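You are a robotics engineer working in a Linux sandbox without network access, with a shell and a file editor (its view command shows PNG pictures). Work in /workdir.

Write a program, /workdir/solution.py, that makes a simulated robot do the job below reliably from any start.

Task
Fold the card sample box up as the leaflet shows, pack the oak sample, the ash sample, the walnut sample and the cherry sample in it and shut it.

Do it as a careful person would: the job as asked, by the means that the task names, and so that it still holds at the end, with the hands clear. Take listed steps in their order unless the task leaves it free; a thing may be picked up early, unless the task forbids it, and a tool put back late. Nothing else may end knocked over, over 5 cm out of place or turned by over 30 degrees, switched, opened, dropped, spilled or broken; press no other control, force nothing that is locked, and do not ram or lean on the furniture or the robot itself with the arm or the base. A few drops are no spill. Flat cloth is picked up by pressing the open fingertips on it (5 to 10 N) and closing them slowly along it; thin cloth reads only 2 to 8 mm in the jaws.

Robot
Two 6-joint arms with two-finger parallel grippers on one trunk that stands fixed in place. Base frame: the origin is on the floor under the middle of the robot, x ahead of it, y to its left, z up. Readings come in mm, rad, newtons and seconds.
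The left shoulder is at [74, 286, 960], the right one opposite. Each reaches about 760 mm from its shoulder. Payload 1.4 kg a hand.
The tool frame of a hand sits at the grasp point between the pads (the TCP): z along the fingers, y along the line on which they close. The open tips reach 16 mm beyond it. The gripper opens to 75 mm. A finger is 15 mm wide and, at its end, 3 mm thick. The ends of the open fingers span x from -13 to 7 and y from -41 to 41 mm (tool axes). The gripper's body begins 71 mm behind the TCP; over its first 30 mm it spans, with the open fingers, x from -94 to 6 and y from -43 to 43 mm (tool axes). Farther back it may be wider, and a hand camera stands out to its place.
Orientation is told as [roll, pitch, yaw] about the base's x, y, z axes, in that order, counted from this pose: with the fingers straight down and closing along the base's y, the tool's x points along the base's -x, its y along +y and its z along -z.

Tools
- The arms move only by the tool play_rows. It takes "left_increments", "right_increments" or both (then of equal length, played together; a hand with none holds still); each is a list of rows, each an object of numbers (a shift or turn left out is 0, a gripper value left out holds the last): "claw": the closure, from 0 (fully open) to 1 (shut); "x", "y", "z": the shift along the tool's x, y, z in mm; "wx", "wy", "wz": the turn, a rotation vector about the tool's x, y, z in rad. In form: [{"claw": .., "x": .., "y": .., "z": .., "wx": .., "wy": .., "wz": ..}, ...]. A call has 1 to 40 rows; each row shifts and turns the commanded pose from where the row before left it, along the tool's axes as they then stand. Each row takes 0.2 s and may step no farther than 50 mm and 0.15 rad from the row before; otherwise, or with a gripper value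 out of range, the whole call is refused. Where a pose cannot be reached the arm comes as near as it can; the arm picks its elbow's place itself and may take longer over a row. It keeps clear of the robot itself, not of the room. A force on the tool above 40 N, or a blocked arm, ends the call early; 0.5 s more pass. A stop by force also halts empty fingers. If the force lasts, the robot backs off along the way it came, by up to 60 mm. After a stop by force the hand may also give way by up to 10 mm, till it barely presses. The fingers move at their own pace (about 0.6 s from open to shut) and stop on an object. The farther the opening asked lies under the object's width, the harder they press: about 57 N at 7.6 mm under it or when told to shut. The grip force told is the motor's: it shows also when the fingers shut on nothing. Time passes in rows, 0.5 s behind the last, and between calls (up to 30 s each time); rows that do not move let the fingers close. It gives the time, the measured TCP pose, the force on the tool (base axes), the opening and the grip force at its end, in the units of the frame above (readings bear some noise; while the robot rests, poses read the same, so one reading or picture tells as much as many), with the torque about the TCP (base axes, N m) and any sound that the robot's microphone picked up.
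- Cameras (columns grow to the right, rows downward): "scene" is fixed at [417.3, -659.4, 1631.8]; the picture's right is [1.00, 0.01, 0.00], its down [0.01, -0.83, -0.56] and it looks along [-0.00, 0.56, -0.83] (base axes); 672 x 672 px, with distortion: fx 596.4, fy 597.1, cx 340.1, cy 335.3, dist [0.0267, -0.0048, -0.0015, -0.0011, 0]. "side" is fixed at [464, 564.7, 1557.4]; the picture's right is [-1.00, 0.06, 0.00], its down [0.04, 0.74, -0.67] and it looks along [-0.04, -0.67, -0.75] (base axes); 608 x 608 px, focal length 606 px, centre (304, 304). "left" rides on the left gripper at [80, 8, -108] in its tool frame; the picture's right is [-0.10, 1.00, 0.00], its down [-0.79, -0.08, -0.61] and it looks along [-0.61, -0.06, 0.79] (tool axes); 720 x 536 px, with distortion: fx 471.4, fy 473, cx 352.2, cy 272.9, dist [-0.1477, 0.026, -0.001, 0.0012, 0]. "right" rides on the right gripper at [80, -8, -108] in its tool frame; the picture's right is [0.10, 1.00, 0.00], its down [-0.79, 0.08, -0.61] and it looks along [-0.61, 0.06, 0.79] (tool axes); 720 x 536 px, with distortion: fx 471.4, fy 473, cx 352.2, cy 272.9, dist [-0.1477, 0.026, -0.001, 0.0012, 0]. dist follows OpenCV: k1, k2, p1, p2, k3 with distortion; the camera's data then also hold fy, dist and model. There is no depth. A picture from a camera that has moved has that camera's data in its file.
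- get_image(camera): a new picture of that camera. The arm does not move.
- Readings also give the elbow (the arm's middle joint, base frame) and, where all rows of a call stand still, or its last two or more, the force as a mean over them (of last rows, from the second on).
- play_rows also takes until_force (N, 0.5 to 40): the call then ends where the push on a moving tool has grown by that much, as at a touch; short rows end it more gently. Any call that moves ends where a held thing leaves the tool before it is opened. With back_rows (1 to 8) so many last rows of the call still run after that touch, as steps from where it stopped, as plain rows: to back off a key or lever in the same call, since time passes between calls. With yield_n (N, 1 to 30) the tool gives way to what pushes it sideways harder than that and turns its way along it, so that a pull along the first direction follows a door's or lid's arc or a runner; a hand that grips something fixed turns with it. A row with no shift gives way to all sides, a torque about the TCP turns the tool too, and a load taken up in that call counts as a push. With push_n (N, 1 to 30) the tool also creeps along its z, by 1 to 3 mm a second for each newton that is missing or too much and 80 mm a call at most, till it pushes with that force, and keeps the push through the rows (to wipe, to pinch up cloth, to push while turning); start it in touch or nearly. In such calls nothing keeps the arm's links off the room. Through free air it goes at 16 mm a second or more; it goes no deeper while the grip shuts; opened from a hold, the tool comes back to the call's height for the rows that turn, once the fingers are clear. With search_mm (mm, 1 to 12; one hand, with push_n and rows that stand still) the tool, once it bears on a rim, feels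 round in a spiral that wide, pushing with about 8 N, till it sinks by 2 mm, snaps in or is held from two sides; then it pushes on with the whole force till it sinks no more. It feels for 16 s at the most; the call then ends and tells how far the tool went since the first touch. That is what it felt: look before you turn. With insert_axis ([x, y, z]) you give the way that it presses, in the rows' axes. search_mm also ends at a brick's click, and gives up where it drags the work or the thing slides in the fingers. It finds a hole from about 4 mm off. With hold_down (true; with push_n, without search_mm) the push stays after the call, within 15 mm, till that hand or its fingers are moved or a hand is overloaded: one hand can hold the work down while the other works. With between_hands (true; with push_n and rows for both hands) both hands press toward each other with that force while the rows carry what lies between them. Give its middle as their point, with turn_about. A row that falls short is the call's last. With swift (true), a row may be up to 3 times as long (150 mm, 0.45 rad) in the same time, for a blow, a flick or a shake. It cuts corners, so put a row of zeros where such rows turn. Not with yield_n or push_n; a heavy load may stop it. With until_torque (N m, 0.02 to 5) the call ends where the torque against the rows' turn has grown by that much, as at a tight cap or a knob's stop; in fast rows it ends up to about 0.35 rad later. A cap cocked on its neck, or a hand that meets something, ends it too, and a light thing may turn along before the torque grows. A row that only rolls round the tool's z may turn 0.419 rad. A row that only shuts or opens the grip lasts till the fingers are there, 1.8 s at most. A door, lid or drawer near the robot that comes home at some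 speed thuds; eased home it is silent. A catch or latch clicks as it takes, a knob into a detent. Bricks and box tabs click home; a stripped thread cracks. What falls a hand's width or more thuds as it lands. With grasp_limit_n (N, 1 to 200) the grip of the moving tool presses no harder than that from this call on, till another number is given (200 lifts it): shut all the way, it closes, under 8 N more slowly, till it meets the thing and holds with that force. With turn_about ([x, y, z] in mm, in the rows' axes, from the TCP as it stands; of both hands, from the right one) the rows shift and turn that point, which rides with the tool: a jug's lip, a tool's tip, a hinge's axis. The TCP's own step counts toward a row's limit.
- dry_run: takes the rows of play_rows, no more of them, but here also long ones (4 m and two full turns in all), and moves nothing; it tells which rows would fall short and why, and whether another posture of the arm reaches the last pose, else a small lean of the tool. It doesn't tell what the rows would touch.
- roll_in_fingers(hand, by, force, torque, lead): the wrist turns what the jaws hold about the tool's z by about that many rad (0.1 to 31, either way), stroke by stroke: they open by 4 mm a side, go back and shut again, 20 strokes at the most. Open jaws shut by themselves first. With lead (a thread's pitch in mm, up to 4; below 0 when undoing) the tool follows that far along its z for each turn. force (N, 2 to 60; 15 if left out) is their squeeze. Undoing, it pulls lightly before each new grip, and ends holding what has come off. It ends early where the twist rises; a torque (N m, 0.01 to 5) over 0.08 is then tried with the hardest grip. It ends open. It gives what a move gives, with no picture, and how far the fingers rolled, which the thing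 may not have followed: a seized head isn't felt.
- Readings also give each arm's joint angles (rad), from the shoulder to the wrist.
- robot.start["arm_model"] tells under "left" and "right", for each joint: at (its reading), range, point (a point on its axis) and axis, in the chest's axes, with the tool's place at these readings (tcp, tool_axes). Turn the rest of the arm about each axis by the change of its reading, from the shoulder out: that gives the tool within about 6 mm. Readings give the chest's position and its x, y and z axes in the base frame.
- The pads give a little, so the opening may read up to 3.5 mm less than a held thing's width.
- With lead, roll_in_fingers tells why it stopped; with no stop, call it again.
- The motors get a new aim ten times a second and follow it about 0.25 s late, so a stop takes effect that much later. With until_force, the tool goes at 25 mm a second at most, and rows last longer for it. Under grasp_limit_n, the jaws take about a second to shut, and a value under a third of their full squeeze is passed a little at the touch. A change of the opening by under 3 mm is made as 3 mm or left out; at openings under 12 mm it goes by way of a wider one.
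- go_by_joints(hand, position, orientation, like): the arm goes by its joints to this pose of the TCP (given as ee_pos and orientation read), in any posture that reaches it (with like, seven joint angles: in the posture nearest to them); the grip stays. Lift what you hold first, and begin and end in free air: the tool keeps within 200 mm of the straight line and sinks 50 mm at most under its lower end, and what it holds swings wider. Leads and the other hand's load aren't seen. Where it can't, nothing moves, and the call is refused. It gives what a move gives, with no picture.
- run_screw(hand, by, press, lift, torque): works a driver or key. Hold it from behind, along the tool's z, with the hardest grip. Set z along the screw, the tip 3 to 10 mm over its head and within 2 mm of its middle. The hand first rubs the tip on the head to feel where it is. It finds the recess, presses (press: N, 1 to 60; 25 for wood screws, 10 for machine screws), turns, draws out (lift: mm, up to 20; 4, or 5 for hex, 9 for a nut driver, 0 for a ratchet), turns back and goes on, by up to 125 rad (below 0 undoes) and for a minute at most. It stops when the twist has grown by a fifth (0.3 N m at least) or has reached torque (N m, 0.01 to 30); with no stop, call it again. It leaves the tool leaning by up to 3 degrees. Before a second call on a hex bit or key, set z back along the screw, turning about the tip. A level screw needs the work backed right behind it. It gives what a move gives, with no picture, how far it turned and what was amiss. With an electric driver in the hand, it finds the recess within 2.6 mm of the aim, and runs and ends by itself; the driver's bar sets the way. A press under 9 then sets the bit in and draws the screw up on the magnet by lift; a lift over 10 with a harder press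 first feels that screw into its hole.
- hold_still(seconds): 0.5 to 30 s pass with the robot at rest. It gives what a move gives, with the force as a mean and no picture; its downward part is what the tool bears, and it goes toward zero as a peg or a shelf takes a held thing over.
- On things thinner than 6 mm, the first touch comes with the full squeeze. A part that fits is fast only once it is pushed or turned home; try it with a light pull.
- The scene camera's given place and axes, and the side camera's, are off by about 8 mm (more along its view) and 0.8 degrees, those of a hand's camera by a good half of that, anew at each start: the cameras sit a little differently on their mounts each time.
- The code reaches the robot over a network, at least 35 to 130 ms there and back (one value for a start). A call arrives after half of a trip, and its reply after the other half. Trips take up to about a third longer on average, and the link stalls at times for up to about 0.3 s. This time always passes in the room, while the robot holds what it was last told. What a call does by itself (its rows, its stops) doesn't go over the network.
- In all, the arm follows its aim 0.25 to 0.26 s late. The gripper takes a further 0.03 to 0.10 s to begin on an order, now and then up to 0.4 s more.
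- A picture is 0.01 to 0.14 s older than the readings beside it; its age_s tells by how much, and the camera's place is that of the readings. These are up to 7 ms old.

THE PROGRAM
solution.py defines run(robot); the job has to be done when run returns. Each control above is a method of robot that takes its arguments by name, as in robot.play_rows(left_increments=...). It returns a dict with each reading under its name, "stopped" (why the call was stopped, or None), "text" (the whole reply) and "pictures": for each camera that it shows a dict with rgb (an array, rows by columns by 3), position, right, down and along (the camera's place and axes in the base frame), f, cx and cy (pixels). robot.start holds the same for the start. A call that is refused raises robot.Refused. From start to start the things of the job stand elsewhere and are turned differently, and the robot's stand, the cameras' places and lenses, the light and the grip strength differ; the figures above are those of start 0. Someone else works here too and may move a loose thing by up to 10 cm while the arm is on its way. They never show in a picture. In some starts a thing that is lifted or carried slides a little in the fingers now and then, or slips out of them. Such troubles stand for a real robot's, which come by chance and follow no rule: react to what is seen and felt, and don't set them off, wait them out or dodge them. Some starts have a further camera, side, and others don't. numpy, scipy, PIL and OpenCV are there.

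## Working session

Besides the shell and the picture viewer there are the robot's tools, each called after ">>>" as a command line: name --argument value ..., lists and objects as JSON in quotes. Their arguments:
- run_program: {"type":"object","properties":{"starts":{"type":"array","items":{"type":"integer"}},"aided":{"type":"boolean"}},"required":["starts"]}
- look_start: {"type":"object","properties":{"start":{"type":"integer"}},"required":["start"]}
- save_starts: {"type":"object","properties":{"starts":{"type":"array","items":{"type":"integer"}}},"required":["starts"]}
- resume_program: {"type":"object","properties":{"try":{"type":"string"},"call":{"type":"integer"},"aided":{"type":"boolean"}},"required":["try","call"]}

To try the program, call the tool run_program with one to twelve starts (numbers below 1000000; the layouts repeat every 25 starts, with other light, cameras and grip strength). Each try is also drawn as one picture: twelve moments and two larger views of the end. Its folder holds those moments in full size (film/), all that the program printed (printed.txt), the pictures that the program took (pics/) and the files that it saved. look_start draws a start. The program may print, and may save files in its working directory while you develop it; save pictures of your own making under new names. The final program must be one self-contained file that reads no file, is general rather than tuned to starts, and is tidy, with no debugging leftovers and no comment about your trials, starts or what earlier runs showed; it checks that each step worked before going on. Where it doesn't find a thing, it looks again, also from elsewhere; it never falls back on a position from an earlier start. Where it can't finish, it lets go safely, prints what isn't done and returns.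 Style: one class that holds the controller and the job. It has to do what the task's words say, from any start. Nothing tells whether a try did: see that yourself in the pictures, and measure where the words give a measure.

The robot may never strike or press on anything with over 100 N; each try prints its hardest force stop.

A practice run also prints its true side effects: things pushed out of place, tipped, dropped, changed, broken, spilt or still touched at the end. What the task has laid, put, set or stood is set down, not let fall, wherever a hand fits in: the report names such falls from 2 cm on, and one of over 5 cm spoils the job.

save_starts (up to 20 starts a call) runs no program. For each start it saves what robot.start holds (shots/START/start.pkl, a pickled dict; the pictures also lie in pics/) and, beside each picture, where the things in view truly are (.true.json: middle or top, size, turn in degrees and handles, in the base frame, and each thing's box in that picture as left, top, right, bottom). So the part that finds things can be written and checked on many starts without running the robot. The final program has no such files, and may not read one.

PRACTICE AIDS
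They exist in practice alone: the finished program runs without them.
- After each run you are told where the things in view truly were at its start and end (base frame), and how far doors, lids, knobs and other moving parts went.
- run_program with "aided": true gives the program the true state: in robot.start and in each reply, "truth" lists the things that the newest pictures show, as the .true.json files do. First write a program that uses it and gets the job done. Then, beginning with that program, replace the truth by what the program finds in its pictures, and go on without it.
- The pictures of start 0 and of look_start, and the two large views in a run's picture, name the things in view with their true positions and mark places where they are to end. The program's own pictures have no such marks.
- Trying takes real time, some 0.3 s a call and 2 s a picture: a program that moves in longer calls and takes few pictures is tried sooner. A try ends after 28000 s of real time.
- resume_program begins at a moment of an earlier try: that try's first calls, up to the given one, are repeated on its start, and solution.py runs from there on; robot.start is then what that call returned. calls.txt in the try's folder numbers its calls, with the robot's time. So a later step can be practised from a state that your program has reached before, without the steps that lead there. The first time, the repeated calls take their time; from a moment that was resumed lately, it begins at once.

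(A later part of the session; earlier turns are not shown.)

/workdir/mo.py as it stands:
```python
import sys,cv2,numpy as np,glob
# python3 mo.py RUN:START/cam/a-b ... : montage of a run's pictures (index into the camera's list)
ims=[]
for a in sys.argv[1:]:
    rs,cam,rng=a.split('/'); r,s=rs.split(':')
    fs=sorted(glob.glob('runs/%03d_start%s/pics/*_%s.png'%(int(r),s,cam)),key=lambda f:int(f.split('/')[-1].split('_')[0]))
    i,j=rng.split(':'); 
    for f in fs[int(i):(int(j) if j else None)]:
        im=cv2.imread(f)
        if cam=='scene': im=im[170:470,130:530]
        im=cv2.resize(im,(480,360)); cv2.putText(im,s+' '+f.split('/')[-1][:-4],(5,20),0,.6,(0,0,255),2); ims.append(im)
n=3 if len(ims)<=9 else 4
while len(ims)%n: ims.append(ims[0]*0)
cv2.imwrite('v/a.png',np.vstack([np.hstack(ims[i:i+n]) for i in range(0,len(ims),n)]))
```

>>> run_program --starts '[721,722,724,708,715,725]'

```text
start 721: the program ran to its end; ended at 2044 s after 1300 calls; force stops 0; side effects: none; picture: runs/096_start721/film.png
truly, at the start (base frame, mm): card sample box middle [503.0, -29.0, 741.0], turned -24.0 degrees; oak sample middle [608.0, -420.0, 748.0], turned 26.0 degrees; card sample box inside top [504.0, -28.0, 743.0], turned -24.0 degrees; ash sample middle [369.0, -435.0, 748.0], turned -142.0 degrees; walnut sample middle [322.0, 283.0, 748.0], turned 95.0 degrees; cherry sample middle [390.0, 383.0, 748.0], turned -57.0 degrees; card sample box left front ear middle [356.0, -75.0, 741.0], turned to -0.0 degrees (shut 90.0, open 0.0); card sample box inner wall middle [440.0, -171.0, 741.0], turned to 0.0 degrees (shut 90.0, open 0.0); card sample box wall top middle [451.0, -146.0, 741.0], turned to -0.0 degrees (shut 90.0,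 open 0.0); card sample box left side middle [397.0, 18.0, 741.0], turned to 0.0 degrees (shut 90.0, open 0.0); card sample box front wall middle [462.0, -121.0, 741.0], turned to -0.0 degrees (shut 90.0, open 0.0); card sample box left back ear middle [439.0, 110.0, 741.0], turned to 0.0 degrees (shut 90.0, open 0.0); card sample box right front ear middle [567.0, -170.0, 741.0], turned to -0.0 degrees (shut 90.0, open 0.0); card sample box left lid wing middle [488.0, 196.0, 741.0], turned to 0.0 degrees (shut 90.0, open 0.0); card sample box back wall middle [544.0, 63.0, 741.0], turned to -0.0 degrees (shut 90.0, open 0.0); card sample box right side middle [609.0, -76.0, 741.0], turned to 0.0 degrees (shut 90.0, open 0.0)
truly, at the end (base frame, mm): card sample box middle [391.0, -103.0, 741.0], turned 5.0 degrees; card sample box wall top middle [397.0, -176.0, 790.0], turned to 88.4 degrees (shut 90.0, open 0.0); card sample box front wall middle [397.0, -179.0, 766.0], turned to 89.4 degrees (shut 90.0, open 0.0); card sample box inner wall middle [397.0, -172.0, 766.0], turned to 90.8 degrees (shut 90.0, open 0.0); card sample box lid flap middle [396.0, -168.0, 763.0], turned to 84.7 degrees (shut 90.0, open 0.0); card sample box lid middle [391.0, -96.0, 786.0], turned to 95.0 degrees (shut 90.0, open 0.0); card sample box left side middle [300.0, -110.0, 766.0], turned to 89.7 degrees (shut 90.0, open 0.0); card sample box left lid wing middle [306.0, -105.0, 768.0], turned to 94.5 degrees (shut 90.0, open 0.0); card sample box back wall middle [385.0, -25.0, 766.0], turned to 87.5 degrees (shut 90.0, open 0.0); card sample box right lid wing middle [476.0, -91.0, 768.0], turned to 93.9 degrees (shut 90.0, open 0.0); card sample box right side middle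 [483.0, -95.0, 766.0], turned to 89.7 degrees (shut 90.0, open 0.0); sample box leaflet middle [789.0, -132.0, 873.0], turned -97.0 degrees
truly, parts that move: card sample box left front ear turns from 90 (shut) to 0 (open) degrees: -0 at the start, -30.9 to 159.1 on the way, 89.6 at the end; card sample box inner wall turns from 90 (shut) to 0 (open) degrees: 0 at the start, 0 to 126.8 on the way, 90.8 at the end; card sample box wall top turns from 90 (shut) to 0 (open) degrees: -0 at the start, -0.4 to 89.2 on the way, 88.4 at the end; card sample box left side turns from 90 (shut) to 0 (open) degrees: 0 at the start, 0 to 147.8 on the way, 89.7 at the end; card sample box front wall turns from 90 (shut) to 0 (open) degrees: -0 at the start, -0.1 to 90.6 on the way, 89.4 at the end; card sample box left back ear turns from 90 (shut) to 0 (open) degrees: 0 at the start, -30.9 to 155.5 on the way, 89.4 at the end; card sample box right front ear turns from 90 (shut) to 0 (open) degrees: -0 at the start, -16.6 to 162 on the way, 89.6 at the end; card sample box left lid wing turns from 90 (shut) to 0 (open) degrees: 0 at the start, 0 to 170.4 on the way, 94.5 at the end
The box is folded, packed and shut.

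start 722: the program ran to its end; ended at 2129 s after 1295 calls; force stops 0; side effects: none; picture: runs/096_start722/film.png
truly, at the start (base frame, mm): card sample box middle [378.0, 69.0, 741.0], turned 11.0 degrees; oak sample middle [288.0, -363.0, 748.0], turned -58.0 degrees; card sample box inside top [377.0, 71.0, 743.0], turned 11.0 degrees; ash sample middle [508.0, -248.0, 748.0], turned -108.0 degrees; walnut sample middle [304.0, 492.0, 748.0], turned -126.0 degrees; cherry sample middle [536.0, 406.0, 748.0], turned -101.0 degrees; card sample box lid middle [339.0, 261.0, 741.0], turned to 0.0 degrees (shut 90.0, open 0.0); card sample box left front ear middle [285.0, -54.0, 741.0], turned to -0.0 degrees (shut 90.0, open 0.0); card sample box wall top middle [403.0, -57.0, 741.0], turned to -0.0 degrees (shut 90.0, open 0.0); card sample box back wall middle [358.0, 168.0, 741.0], turned to -0.0 degrees (shut 90.0, open 0.0); card sample box front wall middle [398.0, -30.0, 741.0], turned to -0.0 degrees (shut 90.0, open 0.0); card sample box inner wall middle [409.0, -83.0, 741.0], turned to 0.0 degrees (shut 90.0, open 0.0); card sample box left lid wing middle [235.0, 243.0, 741.0], turned to 0.0 degrees (shut 90.0, open 0.0); card sample box lid flap middle [321.0, 351.0, 741.0], turned to 0.0 degrees (shut 90.0, open 0.0); card sample box left back ear middle [245.0, 144.0, 741.0], turned to 0.0 degrees (shut 90.0, open 0.0); card sample box left side middle [264.0, 46.0, 741.0], turned to 0.0 degrees (shut 90.0, open 0.0)
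truly, at the end (base frame, mm): card sample box middle [397.0, -99.0, 741.0], turned 5.0 degrees; card sample box wall top middle [403.0, -172.0, 790.0], turned to 86.3 degrees (shut 90.0, open 0.0); card sample box front wall middle [403.0, -176.0, 766.0], turned to 89.4 degrees (shut 90.0, open 0.0); card sample box inner wall middle [403.0, -168.0, 766.0], turned to 92.8 degrees (shut 90.0, open 0.0); card sample box lid middle [396.0, -92.0, 786.0], turned to 95.0 degrees (shut 90.0, open 0.0); card sample box back wall middle [390.0, -22.0, 766.0], turned to 87.6 degrees (shut 90.0, open 0.0); card sample box left side middle [305.0, -107.0, 766.0], turned to 89.7 degrees (shut 90.0, open 0.0); card sample box left lid wing middle [311.0, -102.0, 768.0], turned to 95.3 degrees (shut 90.0, open 0.0); card sample box right back ear middle [454.0, -20.0, 766.0], turned to 89.6 degrees (shut 90.0, open 0.0); card sample box right lid wing middle [480.0, -87.0, 768.0], turned to 97.4 degrees (shut 90.0, open 0.0); card sample box right side middle [488.0, -91.0, 766.0], turned to 89.7 degrees (shut 90.0, open 0.0); sample box leaflet middle [704.0, 104.0, 873.0], turned -75.0 degrees
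truly, parts that move: card sample box lid turns from 90 (shut) to 0 (open) degrees: 0 at the start, -0.1 to 95.1 on the way, 95 at the end; card sample box left front ear turns from 90 (shut) to 0 (open) degrees: -0 at the start, -27.9 to 161.4 on the way, 89.6 at the end; card sample box wall top turns from 90 (shut) to 0 (open) degrees: -0 at the start, -0.5 to 89.3 on the way, 86.3 at the end; card sample box back wall turns from 90 (shut) to 0 (open) degrees: -0 at the start, -0 to 90.5 on the way, 87.6 at the end; card sample box front wall turns from 90 (shut) to 0 (open) degrees: -0 at the start, -0.1 to 90.6 on the way, 89.4 at the end; card sample box inner wall turns from 90 (shut) to 0 (open) degrees: 0 at the start, 0 to 127.2 on the way, 92.8 at the end; card sample box left lid wing turns from 90 (shut) to 0 (open) degrees: 0 at the start, 0 to 170.6 on the way, 95.3 at the end; card sample box lid flap turns from 90 (shut) to 0 (open) degrees: 0 at the start, 0 to 111.1 on the way, 84.6 at the end
The box is folded, packed and shut.

start 724: the program ran to its end; ended at 2150 s after 1298 calls; force stops 0; side effects: none; picture: runs/096_start724/film.png
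truly, at the start (base frame, mm): card sample box middle [420.0, -10.0, 741.0], turned 9.0 degrees; oak sample middle [431.0, -473.0, 748.0], turned -111.0 degrees; card sample box inside top [420.0, -8.0, 743.0], turned 9.0 degrees; ash sample middle [632.0, -460.0, 748.0], turned -154.0 degrees; walnut sample middle [376.0, 373.0, 748.0], turned -165.0 degrees; cherry sample middle [461.0, 467.0, 748.0], turned 67.0 degrees; card sample box left back ear middle [290.0, 70.0, 741.0], turned to 0.0 degrees (shut 90.0, open 0.0); card sample box left lid wing middle [284.0, 170.0, 741.0], turned to 0.0 degrees (shut 90.0, open 0.0); card sample box left side middle [306.0, -29.0, 741.0], turned to 0.0 degrees (shut 90.0, open 0.0); card sample box back wall middle [404.0, 90.0, 741.0], turned to -0.0 degrees (shut 90.0, open 0.0); card sample box lid middle [388.0, 184.0, 741.0], turned to 0.0 degrees (shut 90.0, open 0.0); card sample box lid flap middle [374.0, 274.0, 741.0], turned to 0.0 degrees (shut 90.0, open 0.0); card sample box left front ear middle [323.0, -130.0, 741.0], turned to -0.0 degrees (shut 90.0, open 0.0); card sample box right lid wing middle [492.0, 204.0, 741.0], turned to 0.0 degrees (shut 90.0, open 0.0); card sample box right back ear middle [518.0, 108.0, 741.0], turned to 0.0 degrees (shut 90.0, open 0.0); card sample box front wall middle [437.0, -109.0, 741.0], turned to -0.0 degrees (shut 90.0, open 0.0)
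truly, at the end (base frame, mm): card sample box middle [392.0, -106.0, 741.0], turned 3.0 degrees; card sample box wall top middle [397.0, -180.0, 790.0], turned to 87.7 degrees (shut 90.0, open 0.0); card sample box front wall middle [397.0, -183.0, 766.0], turned to 89.4 degrees (shut 90.0, open 0.0); card sample box inner wall middle [397.0, -176.0, 766.0], turned to 91.5 degrees (shut 90.0, open 0.0); card sample box lid middle [392.0, -99.0, 787.0], turned to 94.6 degrees (shut 90.0, open 0.0); card sample box left side middle [301.0, -112.0, 766.0], turned to 89.7 degrees (shut 90.0, open 0.0); card sample box left lid wing middle [307.0, -107.0, 768.0], turned to 95.3 degrees (shut 90.0, open 0.0); card sample box back wall middle [388.0, -29.0, 766.0], turned to 87.6 degrees (shut 90.0, open 0.0); card sample box right lid wing middle [477.0, -97.0, 769.0], turned to 97.4 degrees (shut 90.0, open 0.0); card sample box right side middle [484.0, -101.0, 766.0], turned to 89.7 degrees (shut 90.0, open 0.0); sample box leaflet middle [769.0, 53.0, 873.0], turned -88.0 degrees
truly, parts that move: card sample box left back ear turns from 90 (shut) to 0 (open) degrees: 0 at the start, -40.7 to 162.2 on the way, 89.5 at the end; card sample box left lid wing turns from 90 (shut) to 0 (open) degrees: 0 at the start, 0 to 169.4 on the way, 95.3 at the end; card sample box left side turns from 90 (shut) to 0 (open) degrees: 0 at the start, 0 to 150.4 on the way, 89.7 at the end; card sample box back wall turns from 90 (shut) to 0 (open) degrees: -0 at the start, -0.1 to 90.5 on the way, 87.6 at the end; card sample box lid turns from 90 (shut) to 0 (open) degrees: 0 at the start, -2.6 to 94.9 on the way, 94.6 at the end; card sample box lid flap turns from 90 (shut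) to 0 (open) degrees: 0 at the start, 0 to 118.6 on the way, 85.1 at the end; card sample box left front ear turns from 90 (shut) to 0 (open) degrees: -0 at the start, -40.8 to 159.9 on the way, 89.6 at the end; card sample box right lid wing turns from 90 (shut) to 0 (open) degrees: 0 at the start, 0 to 172 on the way, 97.4 at the end
The box is folded, packed and shut.

start 708: the program ran to its end; ended at 2128 s after 1359 calls; force stops 0; side effects: none; picture: runs/096_start708/film.png
truly, at the start (base frame, mm): card sample box middle [514.0, 74.0, 741.0], turned 151.0 degrees; oak sample middle [516.0, -287.0, 748.0], turned -34.0 degrees; card sample box inside top [513.0, 72.0, 743.0], turned 151.0 degrees; ash sample middle [433.0, -335.0, 748.0], turned -87.0 degrees; walnut sample middle [417.0, 335.0, 748.0], turned -153.0 degrees; cherry sample middle [633.0, 371.0, 748.0], turned 82.0 degrees; card sample box right lid wing middle [326.0, -51.0, 741.0], turned to 0.0 degrees (shut 90.0, open 0.0); card sample box lid middle [420.0, -98.0, 741.0], turned to 0.0 degrees (shut 90.0, open 0.0); card sample box lid flap middle [376.0, -178.0, 741.0], turned to 0.0 degrees (shut 90.0, open 0.0); card sample box right back ear middle [365.0, 41.0, 741.0], turned to 0.0 degrees (shut 90.0, open 0.0); card sample box back wall middle [466.0, -15.0, 741.0], turned to -0.0 degrees (shut 90.0, open 0.0); card sample box left lid wing middle [511.0, -152.0, 741.0], turned to 0.0 degrees (shut 90.0, open 0.0); card sample box right side middle [413.0, 129.0, 741.0], turned to 0.0 degrees (shut 90.0, open 0.0); card sample box left back ear middle [567.0, -69.0, 741.0], turned to 0.0 degrees (shut 90.0, open 0.0); card sample box left side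 middle [616.0, 18.0, 741.0], turned to 0.0 degrees (shut 90.0, open 0.0); card sample box right front ear middle [462.0, 219.0, 741.0], turned to -0.0 degrees (shut 90.0, open 0.0)
truly, at the end (base frame, mm): card sample box middle [392.0, 101.0, 741.0], turned 174.0 degrees; card sample box wall top middle [399.0, 174.0, 790.0], turned to 87.4 degrees (shut 90.0, open 0.0); card sample box front wall middle [400.0, 178.0, 766.0], turned to 89.4 degrees (shut 90.0, open 0.0); card sample box inner wall middle [399.0, 170.0, 766.0], turned to 91.7 degrees (shut 90.0, open 0.0); card sample box lid middle [391.0, 94.0, 786.0], turned to 95.1 degrees (shut 90.0, open 0.0); card sample box right side middle [301.0, 110.0, 766.0], turned to 89.7 degrees (shut 90.0, open 0.0); card sample box right lid wing middle [307.0, 105.0, 768.0], turned to 94.6 degrees (shut 90.0, open 0.0); card sample box back wall middle [385.0, 24.0, 766.0], turned to 87.6 degrees (shut 90.0, open 0.0); card sample box left lid wing middle [477.0, 88.0, 768.0], turned to 94.1 degrees (shut 90.0, open 0.0); card sample box left side middle [483.0, 92.0, 766.0], turned to 89.7 degrees (shut 90.0, open 0.0)
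truly, parts that move: card sample box right lid wing turns from 90 (shut) to 0 (open) degrees: 0 at the start, 0 to 171.6 on the way, 94.6 at the end; card sample box lid turns from 90 (shut) to 0 (open) degrees: 0 at the start, -2.6 to 95.1 on the way, 95.1 at the end; card sample box lid flap turns from 90 (shut) to 0 (open) degrees: 0 at the start, 0 to 111 on the way, 84.6 at the end; card sample box right back ear turns from 90 (shut) to 0 (open) degrees: 0 at the start, -26.7 to 156.7 on the way, 89.5 at the end; card sample box back wall turns from 90 (shut) to 0 (open) degrees: -0 at the start, -0.1 to 90.5 on the way, 87.6 at the end; card sample box left lid wing turns from 90 (shut) to 0 (open) degrees: 0 at the start, 0 to 172 on the way, 94.1 at the end; card sample box right side turns from 90 (shut) to 0 (open) degrees: 0 at the start, 0 to 146 on the way, 89.7 at the end; card sample box left back ear turns from 90 (shut) to 0 (open) degrees: 0 at the start, -18.6 to 90.1 on the way, 89.5 at the end
The box is folded, packed and shut.

start 715: the program ran to its end; ended at 2113 s after 1350 calls; force stops 0; side effects: none; picture: runs/096_start715/film.png
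truly, at the start (base frame, mm): card sample box middle [458.0, 7.0, 741.0], turned -28.0 degrees; oak sample middle [333.0, -243.0, 748.0], turned -31.0 degrees; card sample box inside top [459.0, 8.0, 743.0], turned -28.0 degrees; ash sample middle [532.0, -269.0, 748.0], turned -15.0 degrees; walnut sample middle [474.0, 372.0, 748.0], turned 8.0 degrees; cherry sample middle [439.0, 495.0, 748.0], turned 17.0 degrees; card sample box left back ear middle [403.0, 150.0, 741.0], turned to 0.0 degrees (shut 90.0, open 0.0); card sample box left lid wing middle [459.0, 232.0, 741.0], turned to 0.0 degrees (shut 90.0, open 0.0); card sample box left side middle [356.0, 61.0, 741.0], turned to 0.0 degrees (shut 90.0, open 0.0); card sample box back wall middle [505.0, 96.0, 741.0], turned to -0.0 degrees (shut 90.0, open 0.0); card sample box lid middle [550.0, 180.0, 741.0], turned to 0.0 degrees (shut 90.0, open 0.0); card sample box left front ear middle [308.0, -29.0, 741.0], turned to -0.0 degrees (shut 90.0, open 0.0); card sample box lid flap middle [593.0, 260.0, 741.0], turned to 0.0 degrees (shut 90.0, open 0.0); card sample box front wall middle [411.0, -82.0, 741.0], turned to -0.0 degrees (shut 90.0, open 0.0); card sample box wall top middle [398.0, -106.0, 741.0], turned to -0.0 degrees (shut 90.0, open 0.0); card sample box right lid wing middle [645.0, 133.0, 741.0], turned to 0.0 degrees (shut 90.0, open 0.0)
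truly, at the end (base frame, mm): card sample box middle [380.0, -102.0, 741.0], turned 5.0 degrees; card sample box wall top middle [387.0, -176.0, 790.0], turned to 88.7 degrees (shut 90.0, open 0.0); card sample box front wall middle [388.0, -179.0, 766.0], turned to 89.4 degrees (shut 90.0, open 0.0); card sample box inner wall middle [387.0, -172.0, 766.0], turned to 90.5 degrees (shut 90.0, open 0.0); card sample box lid flap middle [387.0, -167.0, 763.0], turned to 84.6 degrees (shut 90.0, open 0.0); card sample box lid middle [380.0, -95.0, 786.0], turned to 95.1 degrees (shut 90.0, open 0.0); card sample box back wall middle [373.0, -25.0, 766.0], turned to 87.6 degrees (shut 90.0, open 0.0); card sample box left side middle [289.0, -111.0, 766.0], turned to 89.7 degrees (shut 90.0, open 0.0); card sample box left lid wing middle [295.0, -106.0, 768.0], turned to 95.1 degrees (shut 90.0, open 0.0); card sample box right side middle [472.0, -94.0, 766.0], turned to 89.7 degrees (shut 90.0, open 0.0); card sample box right lid wing middle [466.0, -89.0, 768.0], turned to 92.7 degrees (shut 90.0, open 0.0)
truly, parts that move: card sample box left back ear turns from 90 (shut) to 0 (open) degrees: 0 at the start, -32.1 to 158.1 on the way, 89.5 at the end; card sample box left lid wing turns from 90 (shut) to 0 (open) degrees: 0 at the start, 0 to 172 on the way, 95.1 at the end; card sample box left side turns from 90 (shut) to 0 (open) degrees: 0 at the start, 0 to 148.1 on the way, 89.7 at the end; card sample box back wall turns from 90 (shut) to 0 (open) degrees: -0 at the start, -0 to 90.5 on the way, 87.6 at the end; card sample box lid turns from 90 (shut) to 0 (open) degrees: 0 at the start, -2.7 to 95.1 on the way, 95.1 at the end; card sample box left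 front ear turns from 90 (shut) to 0 (open) degrees: -0 at the start, -32.1 to 160.2 on the way, 89.6 at the end; card sample box lid flap turns from 90 (shut) to 0 (open) degrees: 0 at the start, 0 to 109.3 on the way, 84.6 at the end; card sample box front wall turns from 90 (shut) to 0 (open) degrees: -0 at the start, -0.1 to 90.6 on the way, 89.4 at the end
The box is folded, packed and shut.

start 725: the program ran to its end; ended at 2023 s after 1296 calls; force stops 0; side effects: none; picture: runs/096_start725/film.png
truly, at the start (base frame, mm): card sample box middle [395.0, -117.0, 741.0], turned -24.0 degrees; oak sample middle [530.0, -312.0, 748.0], turned 42.0 degrees; card sample box inside top [396.0, -116.0, 743.0], turned -24.0 degrees; ash sample middle [514.0, -468.0, 748.0], turned -172.0 degrees; walnut sample middle [365.0, 234.0, 748.0], turned -86.0 degrees; cherry sample middle [460.0, 254.0, 748.0], turned -89.0 degrees; card sample box wall top middle [343.0, -235.0, 741.0], turned to -0.0 degrees (shut 90.0, open 0.0); card sample box front wall middle [354.0, -210.0, 741.0], turned to -0.0 degrees (shut 90.0, open 0.0); card sample box inner wall middle [332.0, -259.0, 741.0], turned to 0.0 degrees (shut 90.0, open 0.0); card sample box left front ear middle [248.0, -165.0, 741.0], turned to -0.0 degrees (shut 90.0, open 0.0); card sample box left back ear middle [329.0, 21.0, 741.0], turned to 0.0 degrees (shut 90.0, open 0.0); card sample box right front ear middle [459.0, -258.0, 741.0], turned to -0.0 degrees (shut 90.0, open 0.0); card sample box left side middle [289.0, -71.0, 741.0], turned to 0.0 degrees (shut 90.0, open 0.0); card sample box left lid wing middle [379.0, 108.0, 741.0], turned to 0.0 degrees (shut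 90.0, open 0.0); card sample box right side middle [501.0, -164.0, 741.0], turned to 0.0 degrees (shut 90.0, open 0.0); card sample box back wall middle [435.0, -25.0, 741.0], turned to -0.0 degrees (shut 90.0, open 0.0)
truly, at the end (base frame, mm): card sample box middle [394.0, -101.0, 741.0], turned 5.0 degrees; card sample box wall top middle [401.0, -174.0, 790.0], turned to 87.3 degrees (shut 90.0, open 0.0); card sample box front wall middle [401.0, -177.0, 766.0], turned to 89.4 degrees (shut 90.0, open 0.0); card sample box inner wall middle [400.0, -170.0, 766.0], turned to 91.8 degrees (shut 90.0, open 0.0); card sample box lid flap middle [400.0, -166.0, 764.0], turned to 84.7 degrees (shut 90.0, open 0.0); card sample box lid middle [394.0, -94.0, 786.0], turned to 95.0 degrees (shut 90.0, open 0.0); card sample box left side middle [303.0, -109.0, 766.0], turned to 89.7 degrees (shut 90.0, open 0.0); card sample box left lid wing middle [309.0, -103.0, 768.0], turned to 96.1 degrees (shut 90.0, open 0.0); card sample box back wall middle [388.0, -23.0, 766.0], turned to 87.6 degrees (shut 90.0, open 0.0); card sample box right lid wing middle [479.0, -89.0, 768.0], turned to 95.1 degrees (shut 90.0, open 0.0); card sample box right side middle [486.0, -93.0, 766.0], turned to 89.7 degrees (shut 90.0, open 0.0)
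truly, parts that move: card sample box wall top turns from 90 (shut) to 0 (open) degrees: -0 at the start, -0.6 to 88.4 on the way, 87.3 at the end; card sample box front wall turns from 90 (shut) to 0 (open) degrees: -0 at the start, -0.1 to 90.7 on the way, 89.4 at the end; card sample box inner wall turns from 90 (shut) to 0 (open) degrees: 0 at the start, 0 to 127.9 on the way, 91.8 at the end; card sample box left front ear turns from 90 (shut) to 0 (open) degrees: -0 at the start, -26 to 161.3 on the way, 89.6 at the end; card sample box left back ear turns from 90 (shut) to 0 (open) degrees: 0 at the start, -26 to 155.7 on the way, 89.4 at the end; card sample box right front ear turns from 90 (shut) to 0 (open) degrees: -0 at the start, -16.8 to 161.7 on the way, 89.6 at the end; card sample box left side turns from 90 (shut) to 0 (open) degrees: 0 at the start, 0 to 145.9 on the way, 89.7 at the end; card sample box left lid wing turns from 90 (shut) to 0 (open) degrees: 0 at the start, 0 to 170.7 on the way, 96.1 at the end
The box is folded, packed and shut.
```

```bash
cd /workdir; for s in 721 722 724 708 715 725; do echo "== $s"; cat runs/096_start$s/printed.txt; done; python3 mo.py 096:721/right/-2: 096:722/right/-2: 096:724/right/-2: 096:708/left/-2: 096:715/right/-2: 096:725/right/-2:
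```

```text
== 721
The box is folded, packed and shut.
== 722
The box is folded, packed and shut.
== 724
The box is folded, packed and shut.
== 708
The box is folded, packed and shut.
== 715
The box is folded, packed and shut.
== 725
The box is folded, packed and shut.
```

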